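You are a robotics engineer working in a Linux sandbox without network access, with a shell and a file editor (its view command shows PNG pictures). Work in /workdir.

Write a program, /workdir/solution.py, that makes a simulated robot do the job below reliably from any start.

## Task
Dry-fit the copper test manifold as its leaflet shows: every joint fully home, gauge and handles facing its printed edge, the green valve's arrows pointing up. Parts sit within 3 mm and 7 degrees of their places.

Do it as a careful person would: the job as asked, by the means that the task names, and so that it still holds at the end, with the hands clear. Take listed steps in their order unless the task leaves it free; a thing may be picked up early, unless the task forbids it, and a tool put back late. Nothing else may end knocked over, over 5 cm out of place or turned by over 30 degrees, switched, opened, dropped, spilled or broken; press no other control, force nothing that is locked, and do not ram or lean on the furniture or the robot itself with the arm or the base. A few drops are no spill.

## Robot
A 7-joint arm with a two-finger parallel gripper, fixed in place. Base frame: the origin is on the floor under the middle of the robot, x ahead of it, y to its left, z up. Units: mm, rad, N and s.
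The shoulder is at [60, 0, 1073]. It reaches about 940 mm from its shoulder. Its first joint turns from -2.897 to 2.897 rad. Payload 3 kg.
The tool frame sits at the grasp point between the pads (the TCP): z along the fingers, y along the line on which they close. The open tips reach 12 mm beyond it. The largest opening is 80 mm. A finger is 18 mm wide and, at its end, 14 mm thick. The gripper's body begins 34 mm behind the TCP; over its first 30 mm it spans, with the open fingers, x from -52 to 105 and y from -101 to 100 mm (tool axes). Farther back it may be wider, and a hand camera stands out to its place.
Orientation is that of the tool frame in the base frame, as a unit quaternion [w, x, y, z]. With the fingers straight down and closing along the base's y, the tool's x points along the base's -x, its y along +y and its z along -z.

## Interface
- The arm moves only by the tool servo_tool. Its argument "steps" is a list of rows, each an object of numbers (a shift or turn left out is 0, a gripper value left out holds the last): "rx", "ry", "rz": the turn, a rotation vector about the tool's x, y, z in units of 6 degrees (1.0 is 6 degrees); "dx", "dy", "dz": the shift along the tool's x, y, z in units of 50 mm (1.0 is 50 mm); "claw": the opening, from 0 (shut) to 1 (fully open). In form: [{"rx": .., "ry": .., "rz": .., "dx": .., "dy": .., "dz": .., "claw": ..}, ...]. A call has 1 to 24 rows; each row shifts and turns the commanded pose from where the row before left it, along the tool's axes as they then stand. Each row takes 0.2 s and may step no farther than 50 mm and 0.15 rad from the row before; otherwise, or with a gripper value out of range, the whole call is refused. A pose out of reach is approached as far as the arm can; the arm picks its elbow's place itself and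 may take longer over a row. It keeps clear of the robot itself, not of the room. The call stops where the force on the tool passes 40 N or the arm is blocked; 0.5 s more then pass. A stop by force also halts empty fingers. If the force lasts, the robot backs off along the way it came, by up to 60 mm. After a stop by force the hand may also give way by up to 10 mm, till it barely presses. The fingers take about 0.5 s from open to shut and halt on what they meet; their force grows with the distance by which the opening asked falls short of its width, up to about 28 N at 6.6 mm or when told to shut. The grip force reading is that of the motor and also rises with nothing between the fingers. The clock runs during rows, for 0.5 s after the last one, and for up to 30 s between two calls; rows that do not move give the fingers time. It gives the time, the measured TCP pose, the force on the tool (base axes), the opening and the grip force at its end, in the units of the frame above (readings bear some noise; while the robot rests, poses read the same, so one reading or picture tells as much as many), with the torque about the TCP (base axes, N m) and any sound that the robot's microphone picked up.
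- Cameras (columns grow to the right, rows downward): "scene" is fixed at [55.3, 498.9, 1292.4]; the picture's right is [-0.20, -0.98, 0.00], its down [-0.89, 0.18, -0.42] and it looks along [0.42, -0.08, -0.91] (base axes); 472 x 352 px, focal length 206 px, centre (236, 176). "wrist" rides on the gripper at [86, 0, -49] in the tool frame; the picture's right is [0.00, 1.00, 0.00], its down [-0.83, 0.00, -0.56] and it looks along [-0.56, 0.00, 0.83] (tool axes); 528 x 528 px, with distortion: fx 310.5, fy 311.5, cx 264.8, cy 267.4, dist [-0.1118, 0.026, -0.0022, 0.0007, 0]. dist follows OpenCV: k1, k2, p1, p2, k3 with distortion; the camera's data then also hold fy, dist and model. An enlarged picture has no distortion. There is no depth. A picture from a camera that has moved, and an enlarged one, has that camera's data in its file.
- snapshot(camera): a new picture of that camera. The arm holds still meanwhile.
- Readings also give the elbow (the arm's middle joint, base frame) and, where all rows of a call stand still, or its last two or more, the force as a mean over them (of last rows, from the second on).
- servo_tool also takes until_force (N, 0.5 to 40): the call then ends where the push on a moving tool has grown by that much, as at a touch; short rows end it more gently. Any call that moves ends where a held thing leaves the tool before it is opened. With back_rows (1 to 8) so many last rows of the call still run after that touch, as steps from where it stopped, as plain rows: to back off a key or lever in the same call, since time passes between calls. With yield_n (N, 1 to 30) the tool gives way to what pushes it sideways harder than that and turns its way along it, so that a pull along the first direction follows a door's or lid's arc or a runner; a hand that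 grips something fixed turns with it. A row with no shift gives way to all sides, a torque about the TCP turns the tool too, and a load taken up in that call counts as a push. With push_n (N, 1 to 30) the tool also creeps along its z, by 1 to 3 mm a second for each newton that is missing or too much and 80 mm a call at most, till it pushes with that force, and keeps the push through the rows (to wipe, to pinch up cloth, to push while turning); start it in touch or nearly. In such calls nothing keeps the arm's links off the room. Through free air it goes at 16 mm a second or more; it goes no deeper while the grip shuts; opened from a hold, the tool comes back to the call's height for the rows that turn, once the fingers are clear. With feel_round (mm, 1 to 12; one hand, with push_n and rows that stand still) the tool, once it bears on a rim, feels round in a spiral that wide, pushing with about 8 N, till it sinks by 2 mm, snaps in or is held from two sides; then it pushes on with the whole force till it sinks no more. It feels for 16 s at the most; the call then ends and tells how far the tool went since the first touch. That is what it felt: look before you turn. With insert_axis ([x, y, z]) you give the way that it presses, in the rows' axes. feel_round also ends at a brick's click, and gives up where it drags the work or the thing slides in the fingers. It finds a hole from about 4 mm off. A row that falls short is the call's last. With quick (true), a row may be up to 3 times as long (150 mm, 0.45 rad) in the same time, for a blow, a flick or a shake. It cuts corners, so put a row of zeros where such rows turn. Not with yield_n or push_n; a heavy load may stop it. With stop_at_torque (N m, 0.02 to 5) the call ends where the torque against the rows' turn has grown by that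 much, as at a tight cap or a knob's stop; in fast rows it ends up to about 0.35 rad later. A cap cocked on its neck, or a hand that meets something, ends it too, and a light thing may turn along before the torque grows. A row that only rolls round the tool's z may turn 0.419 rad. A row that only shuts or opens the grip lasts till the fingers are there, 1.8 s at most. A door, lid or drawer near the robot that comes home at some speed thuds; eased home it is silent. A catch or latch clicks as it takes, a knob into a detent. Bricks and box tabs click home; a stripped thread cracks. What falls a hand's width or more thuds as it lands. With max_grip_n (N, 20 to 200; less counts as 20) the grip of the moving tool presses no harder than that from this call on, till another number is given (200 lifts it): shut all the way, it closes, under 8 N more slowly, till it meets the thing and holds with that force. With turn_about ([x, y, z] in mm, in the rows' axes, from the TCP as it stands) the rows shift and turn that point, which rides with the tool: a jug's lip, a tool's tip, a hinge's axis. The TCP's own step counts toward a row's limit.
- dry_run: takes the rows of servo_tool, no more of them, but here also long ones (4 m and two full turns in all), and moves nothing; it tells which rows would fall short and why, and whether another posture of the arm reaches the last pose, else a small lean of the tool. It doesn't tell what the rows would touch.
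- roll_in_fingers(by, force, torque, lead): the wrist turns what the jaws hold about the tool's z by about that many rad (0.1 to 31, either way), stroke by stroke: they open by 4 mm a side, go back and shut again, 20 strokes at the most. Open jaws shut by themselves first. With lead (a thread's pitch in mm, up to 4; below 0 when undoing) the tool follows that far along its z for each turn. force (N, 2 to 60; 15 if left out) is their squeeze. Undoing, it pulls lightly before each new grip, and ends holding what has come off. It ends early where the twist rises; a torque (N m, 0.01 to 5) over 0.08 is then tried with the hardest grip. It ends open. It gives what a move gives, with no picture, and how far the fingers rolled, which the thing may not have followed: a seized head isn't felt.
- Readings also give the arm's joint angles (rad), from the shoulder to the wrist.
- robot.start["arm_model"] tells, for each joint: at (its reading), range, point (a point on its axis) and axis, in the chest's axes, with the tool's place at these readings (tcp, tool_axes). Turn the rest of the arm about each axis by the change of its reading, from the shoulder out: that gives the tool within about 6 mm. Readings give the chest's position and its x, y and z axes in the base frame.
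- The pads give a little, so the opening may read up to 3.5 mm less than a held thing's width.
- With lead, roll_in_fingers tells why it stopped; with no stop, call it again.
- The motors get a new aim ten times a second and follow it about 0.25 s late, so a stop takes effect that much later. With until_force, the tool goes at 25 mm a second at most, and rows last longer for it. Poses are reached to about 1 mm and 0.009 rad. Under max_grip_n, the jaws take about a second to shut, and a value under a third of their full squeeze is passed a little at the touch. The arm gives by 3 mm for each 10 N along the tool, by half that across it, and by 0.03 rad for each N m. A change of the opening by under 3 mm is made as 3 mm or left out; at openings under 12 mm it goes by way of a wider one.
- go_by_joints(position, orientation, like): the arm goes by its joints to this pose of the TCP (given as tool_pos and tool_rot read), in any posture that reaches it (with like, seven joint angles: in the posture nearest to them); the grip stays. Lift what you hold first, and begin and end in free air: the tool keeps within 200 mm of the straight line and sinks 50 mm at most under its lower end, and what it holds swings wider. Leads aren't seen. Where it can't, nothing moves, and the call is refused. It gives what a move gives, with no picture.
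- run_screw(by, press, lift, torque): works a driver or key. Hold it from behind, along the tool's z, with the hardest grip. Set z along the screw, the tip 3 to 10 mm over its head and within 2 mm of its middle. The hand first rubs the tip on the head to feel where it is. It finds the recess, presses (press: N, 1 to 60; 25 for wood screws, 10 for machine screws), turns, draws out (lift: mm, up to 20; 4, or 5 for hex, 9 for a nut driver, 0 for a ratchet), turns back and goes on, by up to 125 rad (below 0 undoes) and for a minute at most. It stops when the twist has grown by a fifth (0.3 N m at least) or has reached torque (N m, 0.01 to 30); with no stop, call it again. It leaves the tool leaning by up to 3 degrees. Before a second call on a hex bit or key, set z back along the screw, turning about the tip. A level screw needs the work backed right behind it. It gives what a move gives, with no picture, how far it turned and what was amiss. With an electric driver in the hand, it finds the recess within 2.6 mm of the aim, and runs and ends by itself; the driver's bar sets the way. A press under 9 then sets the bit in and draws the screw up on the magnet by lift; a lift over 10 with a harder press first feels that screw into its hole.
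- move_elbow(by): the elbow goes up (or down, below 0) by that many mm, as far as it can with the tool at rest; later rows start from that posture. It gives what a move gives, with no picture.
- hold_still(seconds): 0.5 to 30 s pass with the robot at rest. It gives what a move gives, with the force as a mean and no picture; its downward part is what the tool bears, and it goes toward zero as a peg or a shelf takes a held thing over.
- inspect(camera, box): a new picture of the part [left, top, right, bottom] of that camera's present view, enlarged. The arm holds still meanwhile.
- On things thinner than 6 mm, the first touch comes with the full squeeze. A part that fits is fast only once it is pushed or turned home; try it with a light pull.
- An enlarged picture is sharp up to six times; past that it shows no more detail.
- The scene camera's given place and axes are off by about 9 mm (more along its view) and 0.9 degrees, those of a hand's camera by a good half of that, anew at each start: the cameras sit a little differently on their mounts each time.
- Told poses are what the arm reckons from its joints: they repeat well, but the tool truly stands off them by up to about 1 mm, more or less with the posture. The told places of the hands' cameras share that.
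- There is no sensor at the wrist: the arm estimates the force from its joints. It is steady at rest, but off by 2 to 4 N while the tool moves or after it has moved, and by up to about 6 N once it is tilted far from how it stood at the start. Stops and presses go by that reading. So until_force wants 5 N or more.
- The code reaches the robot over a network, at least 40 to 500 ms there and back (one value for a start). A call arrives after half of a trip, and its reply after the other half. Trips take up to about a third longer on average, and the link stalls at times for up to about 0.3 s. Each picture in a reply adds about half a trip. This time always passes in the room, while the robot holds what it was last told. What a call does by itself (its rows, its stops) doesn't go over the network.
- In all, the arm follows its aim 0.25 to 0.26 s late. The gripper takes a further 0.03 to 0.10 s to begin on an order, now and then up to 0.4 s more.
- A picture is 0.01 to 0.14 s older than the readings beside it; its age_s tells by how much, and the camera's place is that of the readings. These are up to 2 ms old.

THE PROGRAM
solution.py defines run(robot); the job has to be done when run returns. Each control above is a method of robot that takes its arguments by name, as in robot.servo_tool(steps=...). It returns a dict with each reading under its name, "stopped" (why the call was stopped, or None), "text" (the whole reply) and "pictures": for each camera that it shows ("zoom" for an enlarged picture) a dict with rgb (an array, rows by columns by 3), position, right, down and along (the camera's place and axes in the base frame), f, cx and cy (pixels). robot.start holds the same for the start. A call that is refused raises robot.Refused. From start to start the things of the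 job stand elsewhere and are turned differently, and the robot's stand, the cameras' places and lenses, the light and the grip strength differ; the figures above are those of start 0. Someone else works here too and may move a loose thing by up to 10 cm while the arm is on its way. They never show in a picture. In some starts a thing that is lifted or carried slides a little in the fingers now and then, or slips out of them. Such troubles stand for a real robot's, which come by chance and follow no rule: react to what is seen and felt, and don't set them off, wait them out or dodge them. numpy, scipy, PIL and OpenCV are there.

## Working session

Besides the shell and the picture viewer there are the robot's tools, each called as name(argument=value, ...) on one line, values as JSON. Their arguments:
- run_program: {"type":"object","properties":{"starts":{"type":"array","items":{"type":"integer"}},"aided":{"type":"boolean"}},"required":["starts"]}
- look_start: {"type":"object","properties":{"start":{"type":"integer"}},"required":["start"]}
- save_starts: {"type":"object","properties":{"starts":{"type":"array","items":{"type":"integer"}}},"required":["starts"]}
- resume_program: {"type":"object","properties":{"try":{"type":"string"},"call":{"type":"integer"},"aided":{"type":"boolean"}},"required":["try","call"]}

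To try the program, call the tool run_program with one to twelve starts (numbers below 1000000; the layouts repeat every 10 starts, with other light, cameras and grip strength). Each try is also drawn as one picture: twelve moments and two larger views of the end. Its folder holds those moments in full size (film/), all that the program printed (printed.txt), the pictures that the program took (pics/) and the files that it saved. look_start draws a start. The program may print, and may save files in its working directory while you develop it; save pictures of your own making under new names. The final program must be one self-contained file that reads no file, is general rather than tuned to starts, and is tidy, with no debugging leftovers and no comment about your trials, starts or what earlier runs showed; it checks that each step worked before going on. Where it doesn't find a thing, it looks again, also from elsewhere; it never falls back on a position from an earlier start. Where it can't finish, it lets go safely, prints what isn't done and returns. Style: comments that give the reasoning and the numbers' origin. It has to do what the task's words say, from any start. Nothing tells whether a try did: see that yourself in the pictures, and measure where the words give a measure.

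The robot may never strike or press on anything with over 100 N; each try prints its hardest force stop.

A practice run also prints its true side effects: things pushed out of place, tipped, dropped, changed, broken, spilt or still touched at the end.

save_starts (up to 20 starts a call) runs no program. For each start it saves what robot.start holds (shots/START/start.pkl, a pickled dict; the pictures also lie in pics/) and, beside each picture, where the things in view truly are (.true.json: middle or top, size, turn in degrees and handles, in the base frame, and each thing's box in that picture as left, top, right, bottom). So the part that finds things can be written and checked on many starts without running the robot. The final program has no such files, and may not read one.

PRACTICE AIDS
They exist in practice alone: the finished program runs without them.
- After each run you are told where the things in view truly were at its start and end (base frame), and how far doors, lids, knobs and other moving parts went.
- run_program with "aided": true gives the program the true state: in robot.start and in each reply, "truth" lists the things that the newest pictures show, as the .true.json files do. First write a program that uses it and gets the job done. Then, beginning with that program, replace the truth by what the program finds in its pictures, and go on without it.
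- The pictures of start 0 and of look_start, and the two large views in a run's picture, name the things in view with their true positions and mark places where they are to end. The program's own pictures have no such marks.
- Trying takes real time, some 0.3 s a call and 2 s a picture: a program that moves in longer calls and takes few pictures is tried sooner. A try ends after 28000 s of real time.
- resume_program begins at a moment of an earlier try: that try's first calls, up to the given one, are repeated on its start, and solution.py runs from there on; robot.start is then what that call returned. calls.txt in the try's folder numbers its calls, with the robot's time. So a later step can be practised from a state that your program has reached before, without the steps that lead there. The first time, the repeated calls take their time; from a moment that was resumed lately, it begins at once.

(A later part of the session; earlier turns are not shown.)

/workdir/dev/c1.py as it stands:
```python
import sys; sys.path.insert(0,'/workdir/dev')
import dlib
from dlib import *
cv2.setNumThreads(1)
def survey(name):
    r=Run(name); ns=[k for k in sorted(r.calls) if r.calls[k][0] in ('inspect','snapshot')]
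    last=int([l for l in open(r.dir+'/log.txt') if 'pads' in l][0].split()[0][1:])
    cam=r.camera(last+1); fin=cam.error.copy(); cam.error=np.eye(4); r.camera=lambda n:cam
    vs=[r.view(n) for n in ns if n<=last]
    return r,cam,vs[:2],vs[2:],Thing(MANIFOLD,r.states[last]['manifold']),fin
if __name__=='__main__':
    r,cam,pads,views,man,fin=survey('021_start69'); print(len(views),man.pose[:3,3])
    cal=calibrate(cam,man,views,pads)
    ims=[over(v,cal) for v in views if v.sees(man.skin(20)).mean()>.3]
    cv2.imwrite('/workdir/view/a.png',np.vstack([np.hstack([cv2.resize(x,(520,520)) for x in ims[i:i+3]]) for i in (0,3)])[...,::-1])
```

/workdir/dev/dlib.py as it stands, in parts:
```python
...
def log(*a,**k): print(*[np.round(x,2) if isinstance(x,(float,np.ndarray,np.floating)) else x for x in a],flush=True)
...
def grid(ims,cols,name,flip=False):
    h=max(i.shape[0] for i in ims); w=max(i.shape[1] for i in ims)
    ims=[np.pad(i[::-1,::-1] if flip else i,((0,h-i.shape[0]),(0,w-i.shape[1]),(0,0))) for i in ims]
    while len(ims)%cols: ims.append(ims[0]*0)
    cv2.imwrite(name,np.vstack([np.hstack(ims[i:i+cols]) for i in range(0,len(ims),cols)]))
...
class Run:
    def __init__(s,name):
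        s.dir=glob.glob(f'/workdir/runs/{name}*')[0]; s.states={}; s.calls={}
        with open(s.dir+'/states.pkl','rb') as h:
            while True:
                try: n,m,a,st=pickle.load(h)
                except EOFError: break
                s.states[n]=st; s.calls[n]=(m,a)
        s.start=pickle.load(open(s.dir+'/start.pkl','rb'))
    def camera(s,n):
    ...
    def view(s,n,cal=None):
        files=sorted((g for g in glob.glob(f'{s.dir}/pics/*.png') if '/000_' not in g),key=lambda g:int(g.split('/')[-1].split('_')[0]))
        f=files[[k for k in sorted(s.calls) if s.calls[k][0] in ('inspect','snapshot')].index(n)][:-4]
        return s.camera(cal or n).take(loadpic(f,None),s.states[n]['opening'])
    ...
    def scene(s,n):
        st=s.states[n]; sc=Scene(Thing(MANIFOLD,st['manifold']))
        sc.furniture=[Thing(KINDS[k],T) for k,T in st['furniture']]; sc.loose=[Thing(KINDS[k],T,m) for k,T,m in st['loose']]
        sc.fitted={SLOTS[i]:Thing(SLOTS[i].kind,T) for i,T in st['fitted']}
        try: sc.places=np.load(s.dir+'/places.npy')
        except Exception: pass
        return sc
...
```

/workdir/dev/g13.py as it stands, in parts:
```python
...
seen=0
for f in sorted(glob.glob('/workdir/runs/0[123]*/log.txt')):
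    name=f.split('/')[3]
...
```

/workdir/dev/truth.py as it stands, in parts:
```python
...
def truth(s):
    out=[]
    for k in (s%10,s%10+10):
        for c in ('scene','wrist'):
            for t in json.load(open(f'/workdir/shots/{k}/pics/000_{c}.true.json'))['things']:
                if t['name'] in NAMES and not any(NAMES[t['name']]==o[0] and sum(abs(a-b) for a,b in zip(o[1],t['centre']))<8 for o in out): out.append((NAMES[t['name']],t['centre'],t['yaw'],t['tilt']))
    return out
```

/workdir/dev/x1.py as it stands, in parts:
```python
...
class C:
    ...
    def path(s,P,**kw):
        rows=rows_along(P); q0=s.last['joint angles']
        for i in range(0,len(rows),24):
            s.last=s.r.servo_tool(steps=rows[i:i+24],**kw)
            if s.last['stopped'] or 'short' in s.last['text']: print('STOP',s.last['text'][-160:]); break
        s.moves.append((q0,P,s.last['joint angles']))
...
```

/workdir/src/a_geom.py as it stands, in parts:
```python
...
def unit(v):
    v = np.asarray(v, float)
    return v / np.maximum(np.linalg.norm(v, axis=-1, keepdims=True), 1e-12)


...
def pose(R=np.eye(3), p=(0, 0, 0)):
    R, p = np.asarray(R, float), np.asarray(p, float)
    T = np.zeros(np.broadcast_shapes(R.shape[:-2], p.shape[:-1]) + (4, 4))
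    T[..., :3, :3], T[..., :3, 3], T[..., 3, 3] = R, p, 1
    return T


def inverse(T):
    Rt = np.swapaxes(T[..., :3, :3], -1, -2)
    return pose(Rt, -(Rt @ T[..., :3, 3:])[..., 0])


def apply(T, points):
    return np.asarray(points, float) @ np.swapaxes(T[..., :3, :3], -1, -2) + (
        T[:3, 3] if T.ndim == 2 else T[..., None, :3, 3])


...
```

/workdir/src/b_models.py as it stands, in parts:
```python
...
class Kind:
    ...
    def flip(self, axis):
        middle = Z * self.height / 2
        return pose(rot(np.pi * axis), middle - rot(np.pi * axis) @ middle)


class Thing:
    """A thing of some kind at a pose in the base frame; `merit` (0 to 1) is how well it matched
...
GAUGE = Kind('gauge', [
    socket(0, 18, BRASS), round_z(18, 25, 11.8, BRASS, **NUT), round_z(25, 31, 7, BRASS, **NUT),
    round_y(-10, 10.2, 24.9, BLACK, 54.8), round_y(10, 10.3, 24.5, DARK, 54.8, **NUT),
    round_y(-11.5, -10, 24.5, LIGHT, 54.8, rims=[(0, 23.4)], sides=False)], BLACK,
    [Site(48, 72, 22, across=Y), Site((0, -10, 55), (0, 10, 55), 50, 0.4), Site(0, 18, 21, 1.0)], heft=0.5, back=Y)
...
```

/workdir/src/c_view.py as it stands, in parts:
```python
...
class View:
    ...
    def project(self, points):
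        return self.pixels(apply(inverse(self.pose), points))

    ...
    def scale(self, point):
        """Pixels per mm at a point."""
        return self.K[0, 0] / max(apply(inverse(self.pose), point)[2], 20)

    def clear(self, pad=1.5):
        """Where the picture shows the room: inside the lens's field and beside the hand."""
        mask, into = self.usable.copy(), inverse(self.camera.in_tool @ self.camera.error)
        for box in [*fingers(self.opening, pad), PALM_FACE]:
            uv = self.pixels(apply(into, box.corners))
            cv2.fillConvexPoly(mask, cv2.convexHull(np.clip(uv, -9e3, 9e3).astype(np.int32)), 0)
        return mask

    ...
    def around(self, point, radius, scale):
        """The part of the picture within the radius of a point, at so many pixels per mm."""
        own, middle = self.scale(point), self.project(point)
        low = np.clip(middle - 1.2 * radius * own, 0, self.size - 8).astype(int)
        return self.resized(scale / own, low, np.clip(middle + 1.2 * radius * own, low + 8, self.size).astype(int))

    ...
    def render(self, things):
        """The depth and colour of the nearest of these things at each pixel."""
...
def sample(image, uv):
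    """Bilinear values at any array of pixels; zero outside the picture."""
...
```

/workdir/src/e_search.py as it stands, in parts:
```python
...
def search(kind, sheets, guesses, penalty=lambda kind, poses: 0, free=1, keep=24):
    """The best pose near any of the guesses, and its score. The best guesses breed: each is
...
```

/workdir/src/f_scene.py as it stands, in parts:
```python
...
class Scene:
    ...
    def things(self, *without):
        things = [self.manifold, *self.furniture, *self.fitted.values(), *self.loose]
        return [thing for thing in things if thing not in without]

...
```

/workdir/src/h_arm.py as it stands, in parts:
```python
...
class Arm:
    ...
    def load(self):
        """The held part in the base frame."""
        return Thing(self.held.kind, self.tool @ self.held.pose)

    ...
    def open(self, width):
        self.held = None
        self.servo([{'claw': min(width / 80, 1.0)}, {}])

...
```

```bash
cd /workdir; cat /tmp/a.txt; echo; tail -5 runs/037_start121/printed.txt; tail -3 runs/037_start121/log.txt; tail -3 runs/037_start121/calls.txt; free -m; dmesg 2>/dev/null | tail -3; cat /sys/fs/cgroup/memory.events 2>/dev/null; grep -n "ball cock over socket 1\|MISHAP\|aside\|nudge" runs/037_start126/log.txt | cut -c1-170 | head -50
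```

```text
   102 True [-39, 89] 58 early ahose1.3/22/6-0 ahose1.5/22/0-0 Fhose3.7/22/45-45 6
   107 True [213, -61] 53 early ahose2.6/16/17-11 ahose4.5/11/11-79 Fhose0.5/22/0-0 6
hose:lie 12 of 12 moves 23 79 s
silencer:lie 12 of 12 moves 14 19 s
   108 True [-27, 90] 128 early agaug1.2/50/11-11 agaug1.2/50/11-11 Fgaug5.1/50/56-40 6
gauge:lie 12 of 12 moves 20 154 s
cock:lie 12 of 12 moves 19 71 s
   108 True [-27, 90] 38 awhee2.5/9/15-15 awhee4.5/21/15-79 Fwhee0.8/21/12-11 5
wheel:lie 12 of 12 moves 20 66 s
short:lie 12 of 12 moves 14 29 s
medium:lie 12 of 12 moves 14 21 s
long:lie 12 of 12 moves 12 27 s
   100 True [85, -137] 76 achec0.8/26/0-0 achec3.4/21/11-79 Fchec0.3/21/0-0 5
   101 True [80, -135] 115 achec0.6/26/0-0 achec3.4/21/11-79 Fchec0.3/21/0-0 5
   102 True [-39, 89] 58 early achec0.8/26/0-0 achec0.7/26/0-0 achec3.4/21/11-79 Fchec0.3/21/0-0 7
   103 True [330, 77] 113 achec0.7/26/0-0 achec3.5/21/11-79 Fchec0.3/26/11-11 5
   107 True [213, -61] 53 achec3.7/21/34-34 achec3.4/21/11-79 Fchec0.3/26/11-11 5
   110 True [-3, -155] 110 achec0.9/26/0-0 achec3.5/21/22-68 Fchec0.3/26/11-11 5
check:lie 12 of 12 moves 30 185 s
   100 True [85, -137] 76 achec3.7/21/79-11 achec1.3/26/0-0 achec3.5/21/11-79 Fchec0.3/21/0-0 6
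   101 True [80, -135] 115 achec3.9/21/79-11 achec3.4/21/11-79 Fchec0.3/21/0-0 5
   102 True [75, 64] 58 achec1.3/26/11-11 achec3.4/21/79-11 achec3.4/21/11-79 Fchec0.3/21/0-0 6
   103 True [330, 77] 113 achec4.3/21/45-45 achec3.5/21/11-79 Fchec0.3/26/11-11 5
   104 True [174, -164] 77 achec3.9/21/79-11 achec4.1/21/11-79 Fchec0.3/26/11-11 5
   105 True [452, -209] 5 achec3.8/21/79-11 achec1.0/26/11-11 achec3.5/21/11-79 Fchec0.3/21/0-0 6
   106 True [-432, -199] 129 achec3.5/21/79-11 achec3.4/21/11-79 Fchec0.3/21/0-0 5
   107 True [213, -61] 53 achec4.2/21/79-11 achec0.6/26/0-0 Fchec4.1/21/45-45 5
   108 True [118, -201] 128 achec3.8/21/79-11 achec3.5/21/11-79 Fchec0.3/26/11-11 5
   109 True [459, 124] 16 achec3.8/21/79-11 achec1.8/26/0-0 achec3.7/21/11-79 Fchec0.5/26/11-11 6
   110 True [-3, -155] 110 achec4.2/21/45-45 achec3.5/21/11-79 Fchec0.3/21/0-0 5
   111 True [195, -215] 10 achec4.0/21/79-11 achec3.4/21/11-79 Fchec0.3/21/0-0 5
check:upside 12 of 12 moves 40 434 s
   102 True [-39, 89] 58 early aretu2.8/20/3-3 aretu2.6/20/3-3 Fretu4.8/20/48-45 6

[55 67s] calibrate [  1.8    0.28 -17.01] [ 3.95  2.45 -0.52] [311.63 551.12 729.05] -45.04 0.80
[55 72s] calibrate [  1.38   0.59 -17.52] [ 3.86  3.48 -0.42] [311.56 551.18 729.74] -45.03 0.78
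[55 72s] pads 0.98
53 114.2 s go_by_joints
54 116.7 s servo_tool
55 117.0 s snapshot
               total        used        free      shared  buff/cache   available
Mem:            3984         656        3139          13         418        3328
Swap:              0           0           0
43:[104 305s] MISHAP the short riser slipped out of the fingers 
106:[238 477s] ===== the ball cock over socket 1 498.30
118:[262 503s] ===== the ball cock over socket 1 540.30
120:[266 506s] verify the ball cock over socket 1 [ 0.31  0.38 -0.77] [-0.52 -0.86] -0.53 0.84 0.83 T:[1.2 0.5 0.4] yaw -0.5 tilt 1/1 T:[ 1.2  0.4 -0.5] yaw -1.1 tilt 1/0
159:[355 605s] MISHAP the check valve slipped out of the fingers 
200:[433 699s] MISHAP the short riser slipped out of the fingers 
203:[439 764s] aside check valve the check valve over socket 3
219:[471 850s] aside long riser the long riser over socket 4
227:[495 888s] MISHAP the long riser slipped out of the fingers 
230:[501 924s] aside medium riser the medium riser over socket 3
291:[658 1114s] MISHAP the check valve slipped out of the fingers 
406:[887 1362s] ===== the ball cock over socket 1 1779.30
408:[891 1366s] verify the ball cock over socket 1 [ 0.26  0.48 -0.6 ] [-1.   -0.28] -92.40 0.82 0.84 T:[0.8 0.1 0.2] yaw 0.3 tilt 1/1 T:[ 1.2 13.4 -0.5] yaw -92.1 tilt 1
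409:[891 1367s] MISHAP the ball cock over socket 1 stays out of place 
410:[891 1367s] ===== the ball cock over socket 1 1786.70
412:[897 1372s] verify the ball cock over socket 1 [ 0.63  1.05 -0.81] [-1.14 -0.27] -92.53 0.83 0.93 T:[ 0.2 -0.1  0.5] yaw 0.5 tilt 1/1 T:[ 1.2 13.4 -0.5] yaw -92.1 til
413:[897 1374s] MISHAP the ball cock over socket 1 stays out of place 
414:[897 1374s] ===== the ball cock over socket 1 1797.10
416:[901 1379s] verify the ball cock over socket 1 [ 0.14  0.4  -0.89] [-1.03 -0.13] -92.37 0.78 0.76 T:[1.  0.  0.5] yaw 0.3 tilt 1/1 T:[ 1.2 13.4 -0.5] yaw -92.1 tilt 1
417:[901 1380s] MISHAP the ball cock over socket 1 stays out of place 
418:[901 1380s] ===== the ball cock over socket 1 1804.60
420:[907 1386s] verify the ball cock over socket 1 [ 0.35  0.67 -0.95] [-1.07 -0.23] -92.43 0.81 0.89 T:[ 0.7 -0.   0.6] yaw 0.4 tilt 1/1 T:[ 1.2 13.4 -0.5] yaw -92.1 til
421:[907 1388s] MISHAP the ball cock over socket 1 stays out of place 
422:[907 1388s] ===== the ball cock over socket 1 1815.10
424:[911 1392s] verify the ball cock over socket 1 [ 0.54  0.76 -0.63] [-1.14 -0.28] -92.39 0.82 0.94 T:[0.5 0.1 0.3] yaw 0.3 tilt 1/1 T:[ 1.2 13.4 -0.5] yaw -92.1 tilt 1
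425:[911 1393s] MISHAP the ball cock over socket 1 stays out of place 
426:[911 1393s] ===== the ball cock over socket 1 1822.50
428:[915 1397s] verify the ball cock over socket 1 [ 0.26  0.22 -0.67] [-0.98 -0.1 ] -92.40 0.79 0.78 T:[1.  0.2 0.3] yaw 0.4 tilt 1/1 T:[ 1.2 13.4 -0.5] yaw -92.1 tilt 1
429:[915 1399s] MISHAP the ball cock over socket 1 stays out of place 
430:[915 1399s] ===== the ball cock over socket 1 1829.70
432:[919 1403s] verify the ball cock over socket 1 [ 0.37  0.91 -0.32] [-1.06 -0.25] -92.36 0.81 0.93 T:[ 0.5 -0.1 -0. ] yaw 0.3 tilt 1/1 T:[ 1.2 13.4 -0.5] yaw -92.1 til
433:[919 1404s] MISHAP the ball cock over socket 1 stays out of place 
434:[919 1404s] ===== the ball cock over socket 1 1837.50
436:[923 1408s] verify the ball cock over socket 1 [ 0.38  0.84 -0.44] [-1.13 -0.36] -92.36 0.82 0.93 T:[ 0.6 -0.1  0.1] yaw 0.3 tilt 1/1 T:[ 1.2 13.4 -0.5] yaw -92.1 til
437:[923 1409s] MISHAP the ball cock over socket 1 stays out of place 
438:[923 1409s] ===== the ball cock over socket 1 1844.80
440:[927 1414s] verify the ball cock over socket 1 [-0.06  0.13 -0.59] [-0.97 -0.08] -92.31 0.77 0.78 T:[1.2 0.1 0.2] yaw 0.3 tilt 1/1 T:[ 1.2 13.4 -0.5] yaw -92.1 tilt 1
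441:[927 1416s] MISHAP the ball cock over socket 1 stays out of place 
442:[927 1416s] ===== the ball cock over socket 1 1852.30
444:[933 1422s] verify the ball cock over socket 1 [ 0.4   0.75 -0.42] [-1.1  -0.34] -92.27 0.81 0.91 T:[0.6 0.  0.1] yaw 0.2 tilt 1/1 T:[ 1.2 13.4 -0.5] yaw -92.1 tilt 1
445:[933 1424s] MISHAP the ball cock over socket 1 stays out of place 
446:[933 1424s] ===== the ball cock over socket 1 1863.00
448:[937 1428s] verify the ball cock over socket 1 [ 0.06  0.33 -0.76] [-0.98 -0.19] -92.35 0.79 0.80 T:[1.1 0.  0.4] yaw 0.3 tilt 1/1 T:[ 1.2 13.4 -0.5] yaw -92.1 tilt 1
449:[937 1430s] MISHAP the ball cock over socket 1 stays out of place 
450:[937 1430s] ===== the ball cock over socket 1 1870.20
452:[941 1435s] verify the ball cock over socket 1 [ 0.12  0.16 -0.48] [-0.95 -0.23] -92.39 0.81 0.82 T:[1.1 0.2 0.1] yaw 0.3 tilt 1/1 T:[ 1.2 13.4 -0.5] yaw -92.1 tilt 1
453:[941 1437s] MISHAP the ball cock over socket 1 stays out of place 
454:[941 1437s] ===== the ball cock over socket 1 1878.20
456:[945 1442s] verify the ball cock over socket 1 [ 0.44  0.77 -0.56] [-1.1  -0.29] -92.35 0.82 0.91 T:[ 0.6 -0.   0.2] yaw 0.3 tilt 1/1 T:[ 1.2 13.4 -0.5] yaw -92.1 til
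457:[945 1444s] MISHAP the ball cock over socket 1 stays out of place 
```

```bash
cd /workdir/dev; export OMP_NUM_THREADS=1 OPENBLAS_NUM_THREADS=1; cat > h9.py <<'E'
import pickle,sys,numpy as np
run,name=sys.argv[1:3]; p=np.array(list(map(float,sys.argv[3:6]))); last=None
with open(f'/workdir/runs/{run}/truth.pkl','rb') as h:
    while True:
        try: n,T=pickle.load(h)
        except EOFError: break
        T=T['things'] if isinstance(T,dict) else T
        for t in T:
            if name in t['name'] and np.linalg.norm(t['centre']-p)<25:
                if last is None or abs((t['yaw']-last[1]+90)%180-90)>2: print('prev',last,'now',n,t['centre'],t['yaw'])
                last=(n,t['yaw'])
E
python h9.py 037_start126 cock 240 622 834; sed -n '196,236p' ../runs/037_start126/log.txt | cut -c1-190; cat f2.py | head -30
```

```text
prev None now 264 [234.0, 616.0, 834.0] -46.0
prev (839, -46.0) now 855 [234.0, 629.0, 834.0] -137.0
[420 682s] grip 15.00 16.00 [ 0.41  0.16 -0.5 ]
[423 686s]   reply stopped in row 21: the held thing left the tool; the commanded pose is now the measured one heard: thud
stopped in row 21: the held thing left the tool; the commanded pose is now the measured one
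[433 699s] search_near ((short riser [36.  4. 27.] 0.83))
[433 699s] MISHAP the short riser slipped out of the fingers 
[433 699s] ===== the short riser over socket 5 849.60
[439 725s] examine short riser [36.  4. 27.] ((short riser [36.  4. 26.] 0.86 (((short 676 0.86)) 2.00 0.97) T:[-0.3  0.6  0.3] yaw - tilt 90/90))
[439 764s] aside check valve the check valve over socket 3
[443 774s]    options (799.49 856.26) (0.88 0.88)
[443 774s] verify the check valve over socket 3 [ 0.15  0.45 -0.19] [-0.11 -0.06] 0.00 0.88 0.81 T:[ 0.3 -0.2 -0.3] yaw - tilt 0/0 T:[ 0.7  0.1 -0.5] yaw - tilt 0/0
[443 774s] arrows [19 28 29 29 29 29 29 29 29 29 28 29 29 29 46 65 64 61 57 54 50 46 42 38 34 30 25 21 17 12  7  2  5] 321.48
[443 775s] move False 0.29 26.00 0 [-7. -0. 33.] lean (11 11)
[445 778s] pick [ 0.13  0.01 -0.11] 0.86 0.92 1.00 0.60 T:[ 0.2 -0.2 -0.2] yaw - tilt 0/0
[449 780s] grip 25.20 26.00 [-1.01 -0.44  0.41]
[451 784s] draw off medium riser 0.83 0.91
[457 792s] load [0.35 0.27 0.12] [ 0.06 -0.41  0.02] 0.94 0.94
[457 792s]     T:[ 0.   0.3 -0.7] yaw - tilt 0/0
[459 796s] put [ 0.42  0.12 -0.24]
[462 797s] ===== the medium riser over socket 3 934.40
[467 802s]    options (526.25 541.75) (0.85 0.84)
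[467 802s] verify the medium riser over socket 3 [ 0.28 -0.11 -0.5 ] [-0.32  0.48] 0.00 0.85 0.94 T:[ 0.5 -0.  -0.5] yaw - tilt 0/1 T:[ 0.7  0.1 -1. ] yaw - tilt 0/0
[467 802s] ===== the check valve over socket 3 943.50
[471 807s] examine short riser [36.  4. 26.] ((short riser [36.  4. 26.] 0.89 (((short 648 0.89)) 2.00 0.94) T:[0.5 0.3 0.4] yaw - tilt 90/89))
[471 850s] aside long riser the long riser over socket 4
[475 861s]    options (1405.58 1544.23) (0.85 0.85)
[475 861s] verify the long riser over socket 4 [ 0.88  1.08 -0.63] [-0.25 -0.11] 0.00 0.85 0.96 T:[ 0.5 -0.2 -0.4] yaw - tilt 0/0 T:[ 1.6  0.1 -1. ] yaw - tilt 0/0
[475 864s] move False 0.10 16.00 0 [-26.  -0. 130.] lean (11 11)
[477 866s] pick [-0.03  0.07 -0.04] 0.85 0.83 0.95 0.79 T:[ 0.6 -0.3 -0.4] yaw - tilt 0/0
[481 868s] grip 15.30 16.00 [-0.22 -0.43  0.02]
[484 872s]   reply stopped in row 2: the held thing left the tool; the commanded pose is now the measured one stopped in row 2: the held thing left the tool; the commanded pose is now the me
[495 888s] search_near ((long riser [143. 133.   8.] 0.74))
[495 888s] MISHAP the long riser slipped out of the fingers 
[495 888s] ===== the long riser over socket 4 1023.00
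[501 895s] examine short riser [36.  4. 26.] ((short riser [36.  4. 26.] 0.76 (((short 637 0.76)) 2.00 0.92) T:[0.1 0.4 0.7] yaw - tilt 90/90))
[501 924s] aside medium riser the medium riser over socket 3
[505 931s]    options (480.64 492.29) (0.81 0.81)
[505 931s] verify the medium riser over socket 3 [ 0.19  0.22 -0.44] [-0.24  0.13] 0.00 0.81 0.92 T:[ 0.4 -0.1 -0.6] yaw - tilt 0/0 T:[ 0.7  0.1 -1. ] yaw - tilt 0/0
[505 931s] move False 0.24 16.00 0 [12. -0. 60.] lean (11 11)
[507 933s] pick [ 0.06  0.02 -0.08] 0.81 0.84 0.83 0.96 T:[ 0.4 -0.1 -0.5] yaw - tilt 0/0
[511 935s] grip 15.30 16.00 [-0.03  0.32 -0.8 ]
[517 942s] load [-0.24 -0.31  0.05] [ 0.23 -1.25 -0.05] 0.96 0.96
from c1 import *
for name in sys.argv[1:]:
    r,cam,pads,views,man,fin=survey(name); cam.error=fin
    n=int([l for l in open(r.dir+'/log.txt') if 'furniture' in l][0].split()[0][1:])
    sc=Scene(Thing(MANIFOLD,r.states[n+1]['manifold'])); t=time.time()
    sc.find_furniture(views); sc.review(views, apply(sc.manifold.pose, (-40, -40, 55)), (1100, 560, 100)); sc.map_bench(views)
    print(name,time.time()-t,len(sc.loose),len(sc.needed()),{k.name:v for k,v in sc.missing().items()})
```

```bash
cd /workdir; grep -n "^\[8[3-5][0-9] " runs/037_start126/log.txt | cut -c1-200; sed -n '835,857p' runs/037_start126/calls.txt; tail -8 /tmp/a.txt
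```

```text
381:[833 1291s] ===== the gauge over socket 1 1671.20
382:[837 1295s]    options (255.21 837.03) (0.70 0.75)
383:[837 1295s] verify the gauge over socket 1 [-0.27 -0.84 -0.39] [-0.68 -0.73] 179.71 0.75 0.78 T:[0.3 0.5 0. ] yaw 1.2 tilt 1/1 T:[-1.2  0.1 -0.4] yaw -179.1 tilt 1/0
384:[839 1298s] pick [-0.2  -0.08  0.01] 0.75 0.79 1.00 0.76 T:[0.5 0.6 0. ] yaw 0.4 tilt 1/1
385:[843 1301s] grip 21.80 22.00 [ 0.23  0.05 -0.33]
386:[857 1332s]    options (824.45 822.85) (0.77 0.77)
387:[857 1332s] verify the gauge over socket 1 [-1.24 -0.09 -0.59] [-0.66  0.12] 1.51 0.77 0.75 T:[ 1.  -0.1  0.2] yaw -0.6 tilt 1/1 T:[-0.2  1.1 -0.4] yaw 0.9 tilt 1/0
388:[857 1332s] ===== the return bend over socket 3 and 4 1727.10
835 1672.9 s inspect
836 1676.9 s servo_tool
837 1677.0 s inspect
838 1681.2 s servo_tool
839 1681.4 s inspect
840 1683.2 s servo_tool
841 1684.6 s servo_tool
842 1686.7 s servo_tool
843 1688.3 s servo_tool
844 1693.8 s servo_tool
845 1699.3 s servo_tool
846 1704.7 s servo_tool
847 1710.2 s servo_tool
848 1712.6 s servo_tool
849 1714.4 s servo_tool
850 1715.2 s servo_tool
851 1716.5 s servo_tool
852 1718.3 s servo_tool
853 1719.7 s servo_tool
854 1722.2 s servo_tool
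855 1722.3 s inspect
856 1727.1 s servo_tool
857 1727.2 s inspect
   109 True [459, 124] 16 achec3.8/21/79-11 achec1.8/26/0-0 achec3.7/21/11-79 Fchec0.5/26/11-11 6
   110 True [-3, -155] 110 achec4.2/21/45-45 achec3.5/21/11-79 Fchec0.3/21/0-0 5
   111 True [195, -215] 10 achec4.0/21/79-11 achec3.4/21/11-79 Fchec0.3/21/0-0 5
check:upside 12 of 12 moves 40 434 s
   102 True [-39, 89] 58 early aretu2.8/20/3-3 aretu2.6/20/3-3 Fretu4.8/20/48-45 6
   105 True [1, -96] 5 ahose0.7/22/11-11 awhee1.6/9/11-12 N[23. -9.] N[-22. -13.] N[-22. -13.] N[  5. -60.] aretu2.1/20/3-3 Fwhee1.6/9/12-11 Fhose0.7/22/11-11 Fretu7.0/20/48-45 12
Set back: the hand is hemmed in.
bend:lie 12 of 12 moves 27 705 s
```

```bash
cd /workdir; sed -n '352,383p' runs/037_start126/log.txt | cut -c1-220; sed -n '/^def on_joint/,/^def [a-z]/p' src/f_scene.py; sed -n '/^def in_hand/q;p' src/f_scene.py | sed -n '20,110p'
```

```text
[781 1230s]    options (288.10 299.09) (0.83 0.83)
[781 1231s] verify the short riser over socket 3 [ 0.39  0.76 -0.56] [-0.52 -0.22] 0.00 0.83 0.79 T:[ 1.1 -0.3  0. ] yaw - tilt 0/1 T:[ 1.7  0.1 -0.5] yaw - tilt 0/0
[781 1231s] ===== the silencer over socket 5 1582.00
[785 1234s] examine silencer [ 102. -140.   25.] ((silencer [ 102. -140.   25.] 0.85 (((silen 518 0.89) (silen 20 0.32)) 2.00 0.82) T:[ 1.4 -0.  -0.7] yaw - tilt 0/0))
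[785 1235s] move True 0.73 24.00 0 [-0. -0. 24.] lean (0 0)
[788 1238s] pick [-0.03  0.11 -0.34] 0.87 0.82 1.00 0.85 T:[ 1.4 -0.1 -0.3] yaw - tilt 0/0
[792 1240s] grip 21.10 24.00 [-0.04  0.2   0.75]
[796 1247s] load [-1.88 -0.28 -0.38] [-1.13 -1.4  -0.01] 0.78 0.78
[796 1247s]     T:[ 0.6 -0.1 -0.3] yaw - tilt 2/2
[796 1247s] joint [-0.1  -0.15] 0.73 [150.    -1.28]
[798 1249s] load [-0.11  0.03  0.27] [-0.28 -0.67  0.  ] 0.80 0.80
[798 1249s]     T:[ 0.2 -0.7  0.7] yaw - tilt 1/1
[798 1249s] joint [-0.3   0.05] 0.82 [149.71  -1.27]
[801 1253s] touch -0.79 (-0.80 -0.60 2.30)
[805 1256s] ===== the silencer over socket 5 1623.60
[809 1259s]    options (588.55 645.76) (0.92 0.92)
[809 1259s] verify the silencer over socket 5 [-0.81 -0.52 -0.59] [-0.32 -0.86] 0.00 0.92 0.90 T:[ 0.8  0.  -0.2] yaw - tilt 1/1 T:[-0.5  0.  -0.8] yaw - tilt 1/0
[809 1259s] ===== the gauge over socket 1 1629.30
[813 1265s] examine gauge [390. -26.  57.] ((gauge [390. -25.  57.] 0.64 (((gauge 1205 0.64) (gauge 991 0.71)) 2.00 0.72) T:[ 0.7 -0.8  0.6] yaw -178.3 tilt 0/1))
[813 1266s] move True 0.00 22.00 0 [-0. -0. 66.] lean (1 0)
[815 1269s] pick [-0.11  0.18 -0.05] 0.66 0.81 1.00 0.63 T:[ 0.8 -1.   0.7] yaw -179.1 tilt 0/1
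[819 1272s] grip 21.80 22.00 [-0.23 -0.02  0.22]
[824 1281s] load [ 0.18  0.42 -0.92] [ 0.18 -0.03  0.93] 0.93 0.93
[824 1281s]     T:[ 0.7 -0.  -0.2] yaw -179.2 tilt 0/0
[824 1281s] joint [-0.12 -0.29] 0.87 [-150.52   -1.13]
[826 1283s] load [ 0.24  0.01 -0.12] [ 0.07 -0.07  0.03] 0.95 0.95
[826 1283s]     T:[ 0.4  0.6 -0.2] yaw -179.1 tilt 0/0
[826 1283s] joint [-0.15  0.4 ] 0.76 [-151.03   -0.65]
[829 1288s] touch -0.29 (0.20 -1.20 0.90)
[833 1291s] ===== the gauge over socket 1 1671.20
[837 1295s]    options (255.21 837.03) (0.70 0.75)
[837 1295s] verify the gauge over socket 1 [-0.27 -0.84 -0.39] [-0.68 -0.73] 179.71 0.75 0.78 T:[0.3 0.5 0. ] yaw 1.2 tilt 1/1 T:[-1.2  0.1 -0.4] yaw -179.1 tilt 1/0
def on_joint(part, views, known):
    """How a fitted part really sits: it may stand high in its joint, or be turned any way."""
    kind = part.kind
    sheets = [Evidence(view.around(part.centre, kind.shape.reach * 1.6 + 10, 1.2), known) for view in views]
    turns = np.eye(3) if kind is BEND else any_heading(500)
    guesses = pose(turns @ part.pose[:3, :3], part.pose[:3, 3] + np.outer(RANDOM.uniform(-8, JOINT, 500), Z))
    found, _ = search(kind, sheets, guesses, free=[0.5, 0.5, 1, 0.2, 0.2, 1])
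    options = [polish(Thing(kind, T), views, known, SEATED, (2, 1.2, 0.6)) for T in (part.pose, found)]
    scores = [support(option, sheets) * option.merit for option in options]
    log('   options', scores, [o.merit for o in options])  # dev
    return options[int(scores[1] > 1.05 * scores[0])]


class Scene:
    """What is known of the bench: the manifold, the furniture round it, and the parts."""

    def __init__(self, manifold):
        self.manifold, self.furniture, self.loose, self.fitted = manifold, [], [], {}
        self.sound = set()                  # the slots whose parts were right when last looked at
        self.places = np.zeros((0, 3))      # points of the bench top, well inside its edges

    @property
    def bench(self):
        return self.manifold.pose[2, 3]

    def things(self, *without):
        things = [self.manifold, *self.furniture, *self.fitted.values(), *self.loose]
        return [thing for thing in things if thing not in without]

    def forget(self, part):
        self.loose = [thing for thing in self.loose if thing is not part]
        self.fitted = {slot: thing for slot, thing in self.fitted.items() if thing is not part}
        self.sound &= set(self.fitted)

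    def slot_of(self, part):
        return next((slot for slot, thing in self.fitted.items() if thing is part), None)

    def wanted(self, kind):
        return sum(slot.kind is kind and slot not in self.fitted for slot in SLOTS)

    def remoteness(self, point):
        return np.linalg.norm((self.places - point)[:, :2], axis=1).min(initial=np.inf)

    def credible(self, part):
        """Off the bench, where tools lie about, a find has to match well before it's touched."""
        return part.merit > 0.58 or self.remoteness(part.centre) < 75

    def needed(self):
        """The loose parts that the empty slots call for: of each kind, those that matched best."""
        parts = sorted(filter(self.credible, self.loose), key=lambda part: -part.merit)
        return [part for i, part in enumerate(parts)
                if sum(other.kind is part.kind for other in parts[:i]) < self.wanted(part.kind)]

    def missing(self):
        """The kinds of which too few parts are known, each as often as it's short."""
        wanted = Counter(slot.kind for slot in SLOTS if slot not in self.fitted)
        return wanted - Counter(part.kind for part in self.needed())

    def local(self, points):
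        return apply(inverse(self.manifold.pose), points)

    def off_row(self, points):
        """The level distance from the row of sockets."""
        x, y = np.moveaxis(self.local(points), -1, 0)[:2]
        return np.hypot(np.maximum(np.abs(x) - SOCKETS[-1], 0), y)

    def find_furniture(self, views):
        """The board at each end of the manifold and the leaflet behind it; they're in the hand's
        way and hide parts."""
        small, boards = [view.resized(0.4) for view in views], (PIPE_BOARD, FITTINGS_BOARD)
        for kinds, low, high in ((boards, (-520, -300, 18), (-100, 200, 30)), (boards, (100, -300, 18), (520, 200, 30)),
                                 ((LEAFLET,), (-350, 100, 20), (350, 280, 100))):
            kind = kinds[0]
            sheets = [Evidence(view, self.things()) for view in small]
            field = volume(sheets, [kind.mark], self.manifold.pose, low, high, 10)[0]
            seeds = apply(self.manifold.pose, low + np.argwhere(field > 0.25)[:, ::-1] * 10)
            if len(seeds) < 30:
                continue
            sheets = [sheet for sheet in sheets if sheet.view.sees(seeds).mean() > 0.1]
            # All three stand roughly square to the manifold.
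            turns = rot(np.outer(RANDOM.uniform(-0.6, 0.6, 3000), Z)) @ self.manifold.pose[:3, :3]
            guesses = guesses_at(kind, kind.mark, seeds, turns)
            guesses[:, 2, 3] = self.bench
            # The wall behind the bench is the colour of paper too.
            found, score = search(kind, sheets, guesses,
                                  lambda _, T: 1e4 * np.maximum(self.local(T[:, :3, 3])[:, 1] - high[1], 0),
                                  free=[1, 1, 0, 0, 0, 1], keep=32)
            # The boards differ only in what stands on them, which takes the full pictures to see.
            options = [polish(Thing(kind, found @ pose(rot(Z * turn))), views, self.things(), FLAT, (5, 2, 1))
                       for kind in kinds for turn in ([0, np.pi] if kinds is boards else [0])]
            if score <= 0:
                continue
            # A board's top edge may be taken for its foot, which holds the fit some 6 mm off; so it's
            # begun again from beside the best place, for as long as that helps.
            best, before = max(options, key=lambda option: option.merit), 0.0
            while best.merit > before + 0.02:
                options = [polish(Thing(best.kind, best.pose @ pose(p=6 * side)), views, self.things(), FLAT, (3, 2, 1))
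                           for side in (0 * X, X, -X, Y, -Y)]
                best, before = max([best, *options], key=lambda option: option.merit), best.merit
            self.furniture.append(best)

    def map_bench(self, views):
        """Finds where the bench is, by its plain grey; the floor and the next table are tinted."""
        x, y = np.meshgrid(np.arange(-620, 621, 10), np.arange(-420, 321, 10))
        points = apply(self.manifold.pose, np.dstack([x, y, 0 * x]))
        seen = grey = 0
        for view in (view.resized(0.4) for view in views):
            bare = (view.clear() > 0) & np.isinf(view.render(self.things())[0])
            plain = bare & (np.linalg.norm(view.tint(), axis=2) < 0.07) & (view.rgb.max(2) > 50)
            uv = view.project(points)
            seen, grey = seen + sample(bare.astype(np.float32), uv), grey + sample(plain.astype(np.float32), uv)
        bench = ((seen > 0.9) & (grey > 0.5 * seen)) | (gap(points, self.things()) < 25)
        regions, _ = ndimage.label(ndimage.distance_transform_edt(np.pad(bench, 1))[1:-1, 1:-1] * 10 > 55)
        self.places = points[regions == regions[(x == 0) & (y == 0)]]

    def rested(self, part, views, known):
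        """A part that is seen about on the bench is really on it; that fixes its distance better
        than two views do. It may still lie on something thin, or dip into a seam."""
        clearance = part.skin(3)[:, 2].min() - self.bench
        if abs(clearance) > 4:
            return part
        snapped = polish(Thing(part.kind, shifted(part.pose, -Z * clearance)), views, known, RESTING, (2, 1))
        return snapped if snapped.merit > 0.9 * part.merit else part

    def identify(self, seed, colour, views):
        """The part that best explains the colour at the seed, or None if none fits."""
        kinds, known = [kind for kind in MARKS[colour] if self.wanted(kind)], self.things()
        views = sorted((v for v in views if v.sees(seed)), key=lambda v: -v.scale(seed))[:6]
        radius = max(kind.shape.reach for kind in kinds) * 1.6 + 10
        sheets = [Evidence(view.around(seed, radius, 0.9), known) for view in views]
        gains = [sample(sheet.gain[colour], sheet.view.project(seed + 3 * CUBE)).max() for sheet in sheets]
        if len(views) < 2 or np.mean(gains) < 0.15:
            return None
        # The leaflet bears nothing, though it shows pictures of pipes.
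        near = [t for t in known if t.distance(seed) < radius and t.kind is not LEAFLET]

        def unrest(kind, poses):
            """A part doesn't reach into other things, nor float, nor is it a second skin of one."""
            points = apply(poses, kind.probes)
            gaps = gap(points, near)
            least = np.minimum(gaps, points[..., 2] - self.bench).min(1)
            return (60 * np.maximum(-2.5 - least, 0) + 12 * np.clip(least - 3, 0, 30)
                    + 900 * ramp((gaps < 1).mean(1), 0.55, 0.8))

        options = []
        for kind in kinds:
            # Parts mostly stand or lie level, so most of the guesses do.
            level = rot(np.outer(RANDOM.integers(4, size=300), X) * np.pi / 2) @ rot(
                np.outer(RANDOM.integers(4, size=300), Z) * np.pi / 2)
            turns = np.vstack([any_heading(300) @ kind.standing, any_heading(300) @ level,
                               Rotation.random(400, random_state=RANDOM).as_matrix()])
            options.append((kind, *search(kind, sheets, guesses_at(kind, colour, [seed], turns), unrest)))
        best = max(score for *_, score in options)
        if best < 60:
            return None
        # Turned end for end or back to front a part covers nearly the same pixels, and so do the
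        # small brass parts among each other; fine edges have to decide between these.
        options = [(kind, T) for kind, T, score in options if score > 0.75 * best]
        options += [(kind, search(kind, sheets, (T @ kind.flip(axis))[None], unrest, keep=1)[0]) for kind, T in options
                    for axis in {TAIL: [X], SILENCER: [X], GAUGE: [Z], BEND: [X]}.get(kind, [])]
        things = [polish(Thing(kind, T), views, known, FREE, (2, 1)) for kind, T in options]
        scores = [support(thing, sheets) - unrest(thing.kind, thing.pose[None])[0] for thing in things]
        # In a close call, a kind that is still short is likelier than one of which all parts are known.
        odds = [score * t.merit * (1 if t.kind in self.missing() else 0.85) for score, t in zip(scores, things)]
        thing = self.rested(things[np.argmax(odds)], views, known)
        seen, right = np.sum([sheet.tally(thing) for sheet in sheets], 0)
        thing.note = [(t.kind.name[:5], round(s), round(t.merit, 2)) for s, t in zip(scores, things)], round(seen, 1), round(right / max(seen, .8), 2)  # dev
        thing.merit *= min(right / max(seen, 0.8) / 0.7, 1) * min(max(scores) / 150, 1)
        return thing if thing.merit > 0.4 else None

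    def shows(self, thing, views, instead_of=None):
        """How much of the thing the views should show, and what share of that has its colour."""
        reach = thing.kind.shape.reach
        views = [view.around(thing.centre, reach + 5, 0.9) for view in views if view.sees(thing.centre)]
        seen, right = sum((Evidence(view, self.things(thing, instead_of)).tally(thing) for view in views), np.zeros(2))
        return seen, right / max(seen, 1e-3)

    def review(self, views, middle, size):
        """Brings the loose parts up to date in a box of this size, square to the manifold. Each
        find explains its pixels away, so that nothing is counted twice. Gives the new finds."""
        for thing in list(self.loose):
            seen, right = self.shows(thing, views)
            if seen > 0.8 and right < 0.4:
                log('gone', thing.kind.name, self.local(thing.centre), seen, right)  # dev
                self.loose.remove(thing)
        frame, finds, tried = self.manifold.pose, [], []
        low, high = (self.local(middle) + side * np.array(size) / 2 for side in (-1, 1))
        low[2] = max(low[2], 6)
        for _ in range(2):
            sheets = [Evidence(view.resized(min(0.6, 0.7 / view.scale(middle))), self.things()) for view in views]
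            before = len(finds)
            for colour, field in zip(MARKS, volume(sheets, list(MARKS), frame, low, high, 4)):
                for _, seed in peaks(field, frame, low, 4, 0.1)[:40] if any(map(self.wanted, MARKS[colour])) else []:
                    if gap(seed, self.things()) < 4 or any(
                            c == colour and np.linalg.norm(seed - p) < 20 for c, p in tried):
                        continue
                    found = self.identify(seed, colour, views)
                    if found:
                        finds.append(found)
                        self.loose.append(found)
                    else:
                        tried.append((colour, seed))
            if len(finds) == before:
                break
        return finds
    field = volume(sheets, [COPPER], np.eye(4), low, (1000, 1000, 830), 7)[0]
    seeds = np.array([point for _, point in peaks(field, np.eye(4), low, 7, 0.15)[:60]])
    if len(seeds) == 0:
        return None
    guesses = guesses_at(MANIFOLD, COPPER, seeds, any_heading(12000))
    found, _ = search(MANIFOLD, sheets, guesses, free=[1, 1, 1, 0, 0, 1], keep=64)
    manifold = Thing(MANIFOLD, found)
    seen, right = np.sum([sheet.tally(manifold) for sheet in sheets], 0)
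    log('manifold', found[:3, 3], np.degrees(heading(found[:3, 0])), seen, right)  # dev
    return manifold if seen > 1.5 and right > 0.4 * seen else None


def bench_tint(views):
    """The commonest tint of the pictures, which is that of the grey bench."""
    tints = np.vstack([view.tint()[::4, ::4].reshape(-1, 2) for view in views])
    counts, *bins = np.histogram2d(*tints.T, 60, [[-0.15, 0.15]] * 2)
    best = np.unravel_index(ndimage.gaussian_filter(counts, 1.5).argmax(), counts.shape)
    return np.array([edges[i:i + 2].mean() for edges, i in zip(bins, best)])


def pad_edges(opening):
    """The edges of the black pads' backs in the tool's frame, measured in enlarged pictures."""
    x, near, far = 8.35, -5.62, 10.11
    lines = np.array([[(x, 3, far), (x, 8.5, far)], [(-x, 3, near), (-x, 7.1, near)],
                      [(x, 9.5, near + 1), (x, 9.5, far - 1)], [(1 - x, 8.09, near), (x - 1, 8.09, near)]])
    lines = np.vstack([(lines + Y * opening / 2) * [1, side, 1] for side in (1, -1)])
    points = [np.linspace(a, b, int(np.linalg.norm(b - a) / 0.6)) for a, b in lines]
    return np.vstack(points), np.vstack([np.tile(unit(p[-1] - p[0]), (len(p), 1)) for p in points])


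def calibrate(camera, manifold, views, pad_views):
    """Finds how the camera really sits on the hand, together with the manifold's pose: seen from
    many sides the manifold must stay in one place, and the pads must be where the hand has them."""
    def place(x):
        return pose(rot(Z * x[9]) @ manifold.pose[:3, :3], manifold.pose[:3, 3] + x[6:9])

    def sight(view):
        outline = outline_in(view, MANIFOLD, [], 5)
        return Sight(view, lambda x: outline(place(x)), lambda x: inverse(view.told @ motion(x)) @ place(x))

    # The mount is off by some 5 mm and half a degree, at times by twice that. Other things' edges can
    # then hold the fit in a false place, where half as many are met; it's begun again from elsewhere.
    prior, fits = np.array([6, 6, 6, 0.012, 0.012, 0.012, 15, 15, 10, 0.05]), []
    views = [view for view in views if view.sees(manifold.skin(20)).mean() > 0.3]
    sights = [sight(view) for view in views]
    while len(fits) < 20 and not any(met > 0.62 for _, met in fits):
        x = RANDOM.normal(0, 0.6 * prior) * bool(fits) * (np.arange(10) < 9)
        for _ in range(4):
            x, met = align(sights, x, prior, (12, 8, 5, 3), within=1.5)
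        fits.append((x, met))
        log('calibrate', x[:3], x[3:6] * 1000, place(x)[:3, 3], np.degrees(heading(place(x)[:3, 0])), met)  # dev
    x, _ = max(fits, key=lambda fit: fit[1])
    pads = [Sight(view, lambda x, view=view: pad_edges(view.opening), lambda x: inverse(camera.in_tool @ motion(x)))
            for view in pad_views]
    for more, spreads in (([], (3, 2, 1, 0.6)), (pads, (2, 1.2, 0.6, 0.3))):
        camera.error = motion(x)
        x, met = align([sight(view) for view in views] + more, x, prior, spreads)
    camera.error = motion(x)
    log('calibrate', x[:3], x[3:6] * 1000, place(x)[:3, 3], np.degrees(heading(place(x)[:3, 0])), met)  # dev
    log('pads', align(pads, x, np.full(10, 1e-6), (0.3,))[1])  # dev
    return Thing(MANIFOLD, place(x), met)


def arrow_vote(valve, views, known):
    """Above zero if the arrows on the check valve's green band point along its z, below zero if
    against it. Going along an arrow, its white widens all at once and then tapers to the tip."""
    height, turn = np.linspace(21, 37, 33), np.linspace(0, 2 * np.pi, 144, endpoint=False)
    out = np.column_stack([np.cos(turn), np.sin(turn), 0 * turn])
    points = apply(valve.pose, 13 * out + height[:, None, None] * Z)
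    white = weight = np.zeros(points.shape[:2])
    for view in views:
        view = view.around(valve.centre, 25, min(view.scale(valve.centre), 4.0))
        facing = np.sum(unit(view.eye - points) * (out @ valve.pose[:3, :3].T), -1)
        uv = view.project(points)
        free = (view.clear() > 0) & (view.render(known)[0] > apply(inverse(view.pose), valve.centre)[2])
        trust = np.maximum(facing - 0.3, 0) ** 2 * sample(free.astype(np.float32), uv)
        white = white + trust * ramp(sample(view.tint()[..., 0], uv), -0.6, -0.2)
        weight = weight + trust
    profile = (white.sum(1) / np.maximum(weight.sum(1), 1e-6))
    log('arrows', (profile * 100).round().astype(int), weight.sum())  # dev
    rise = np.diff(profile)
    return np.sum(rise[2:-2] ** 3) / max(np.sum(np.abs(rise[2:-2]) ** 3), 1e-9)
```

```bash
cd /workdir/dev; export OMP_NUM_THREADS=1 OPENBLAS_NUM_THREADS=1; cat > h7.py <<'E'
from dlib import *
r=Run('037_start126'); ims=[]
g=[t for t in r.scene(814).loose if t.kind is GAUGE][0]; g0=[t for t in r.scene(811).loose if t.kind is GAUGE][0]
print(g.pose[:3,1],g0.pose[:3,1])
for n in (811,813,815):
    v=r.view(n); print(unit(v.eye-g.centre)@g.pose[:3,:3]); ims.append(cv2.resize(v.rgb[:,:,::-1],(400,400)))
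grid(ims,3,'/workdir/view/a.png')
E
python h7.py; grep -h "examine gauge" ../runs/0{2,3}*/log.txt | cut -c1-170 | awk '{$1="";$2="";print}' | grep -o "(((gauge.*" | cut -c1-110 | awk 'NR%2==0' | head -40
```

```text
[ 0.92 -0.39  0.01] [-0.94  0.35 -0.02]
[ 0.59 -0.16  0.79]
[0.22 0.76 0.62]
[ 0.5  -0.02  0.87]
(((gauge 1384 0.54) (gauge 565 0.57)) 2.00 0.81) T:[0.3 0.6 0.4] yaw 0.5 tilt 0/0))
(((gauge 1046 0.56) (gauge 511 0.52)) 2.00 0.81) T:[ 0. -1.4 0.4] yaw 0.5 tilt 0/0))
(((gauge 434 0.60) (gauge 200 0.51)) 1.30 0.85) T:[ 0.5 -2.1 12.1] yaw 0.3 tilt 0/3))
(((gauge 1339 0.54) (gauge 752 0.61)) 2.00 0.79) T:[-0.2 2. 0. ] yaw 1.4 tilt 0/4))
(((gauge 1505 0.65) (gauge 792 0.51)) 2.00 0.85) T:[ 0.1 -0.1 0.4] yaw 1.3 tilt 0/0))
(((gauge 1371 0.69) (gauge 448 0.74)) 2.00 0.79) T:[-0.1 0.6 0.3] yaw -0.5 tilt 0/0))
(((gauge 1388 0.66) (gauge 934 0.43)) 2.00 0.91) T:[-0.3 0.1 -0. ] yaw 0.2 tilt 0/1))
(((gauge 1424 0.48) (gauge 375 0.49)) 2.00 0.84) T:[ 0.6 -0.3 -0.1] yaw 1.3 tilt 0/1))
(((gauge 822 0.60) (gauge 288 0.51)) 2.00 0.80) T:[-0.2 0.6 -0.1] yaw 1.5 tilt 0/1))
(((gauge 1462 0.73) (gauge 622 0.68)) 2.00 0.85) ))
(((gauge 1089 0.60) (gauge 627 0.44)) 2.00 0.79) T:[-0.7 0.2 -0.7] yaw 1.1 tilt 0/0))
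(((gauge 1423 0.65) (gauge 847 0.75)) 2.00 0.82) T:[ 0.5 -0.2 0.4] yaw 0.5 tilt 0/0))
(((gauge 1480 0.62) (gauge 814 0.51)) 2.00 0.89) T:[0.4 0.5 0.2] yaw 0.1 tilt 0/1))
(((gauge 1631 0.60) (gauge 874 0.52)) 2.00 0.92) T:[1.1 0.5 0.5] yaw 0.4 tilt 0/1))
(((gauge 1313 0.57) (gauge 643 0.50)) 2.00 0.84) T:[-0. -0.3 -0.4] yaw 1.0 tilt 0/0))
(((gauge 1417 0.71) (gauge 815 0.59)) 2.00 0.82) T:[-0.1 0.1 1.3] yaw 1.4 tilt 0/0))
(((gauge 1264 0.54) (gauge 1017 0.57)) 2.00 0.75) T:[-0.7 0.3 0.7] yaw 0.4 tilt 0/0))
(((gauge 1205 0.64) (gauge 991 0.71)) 2.00 0.72) T:[ 0.7 -0.8 0.6] yaw -178.3 tilt 0/1))
(((gauge 1346 0.69) (gauge 726 0.61)) 2.00 0.84) T:[0.5 0.4 0.2] yaw 0.6 tilt 0/0))
```

View /workdir/view/a.png

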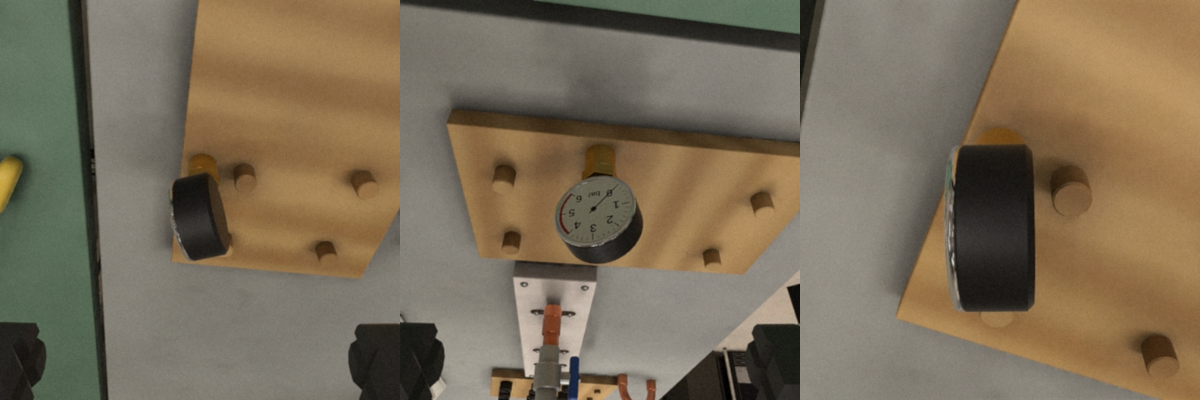

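```bash
cd /workdir/dev; export OMP_NUM_THREADS=1 OPENBLAS_NUM_THREADS=1; cat > h10.py <<'E'
from dlib import *
import os,re
cv2.setNumThreads(1)
out=[]
for d in sorted(glob.glob('/workdir/runs/0[123]*'))[int(sys.argv[1])::2]:
    if not os.path.exists(d+'/states.pkl') or not os.path.exists(d+'/start.pkl') or not os.path.exists(d+'/log.txt'): continue
    L=[l for l in open(d+'/log.txt') if 'examine gauge' in l or 'verify the gauge' in l]
    if not L: continue
    try: r=Run(d.split('/')[-1])
    except Exception as e: continue
    pics=[k for k in sorted(r.calls) if r.calls[k][0] in ('inspect','snapshot')]
    for l in L:
        n=int(l.split()[0][1:]); 
        if n+1 not in r.states: continue
        try:
            sc=r.scene(n+1); g=[t for t in sc.things() if t.kind is GAUGE]
            if not g: continue
            g=g[0]; m=re.search(r'yaw (-?[\d.]+)',l)
            if m and abs(float(m.group(1)))>120 and not g.lies: g=Thing(GAUGE,g.pose@GAUGE.flip(Z))
            for k in [p for p in pics if p<=n][-2:]:
                v=r.view(k); v=v.around(g.centre,45,min(v.scale(g.centre),2.0))
                for side,y in ((-1,-11.5),(1,10.3)):
                    c=apply(g.pose,(0,y,54.8)); facing=side*unit(v.eye-c)@g.pose[:3,1]
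                    if facing<0.2: continue
                    a=np.arange(-26,26.1,0.5); x,z=np.meshgrid(a,a); P=apply(g.pose,np.dstack([x,0*x+y,z+54.8])); uv=v.project(P)
                    free=(v.clear()>0)&(v.render(sc.things(g))[0]>apply(inverse(v.pose),c)[2])
                    out.append(dict(run=d.split('/')[-1],n=k,side=side,facing=facing,im=sample(v.rgb,uv),free=sample(free.astype(np.float32),uv),what=l.split()[2]))
        except Exception as e: print(d,n,repr(e)[:80])
pickle.dump(out,open(f'dial{sys.argv[1]}.pkl','wb')); print(len(out))
E
(python h10.py 0 & python h10.py 1; wait) 2>&1 | tail; cat > h11.py <<'E'
from dlib import *
D=pickle.load(open('dial0.pkl','rb'))+pickle.load(open('dial1.pkl','rb'))
rng=np.random.default_rng(0); ims=[]
for side in (-1,1):
    S=[d for d in D if d['side']==side]; print(side,len(S))
    S=sorted(S,key=lambda d:d['im'][30:75,30:75].mean())
    for i in np.linspace(0,len(S)-1,30).astype(int):
        d=S[i]; im=np.ascontiguousarray(d['im'][::-1,:,::-1]).astype(np.uint8); cv2.putText(im,'%.1f'%d['facing'],(0,10),0,0.4,(0,255,255),1); ims.append(im)
grid(ims,10,'/workdir/view/a.png')
E
python h11.py
```

```text
139
165
-1 178
1 126
```

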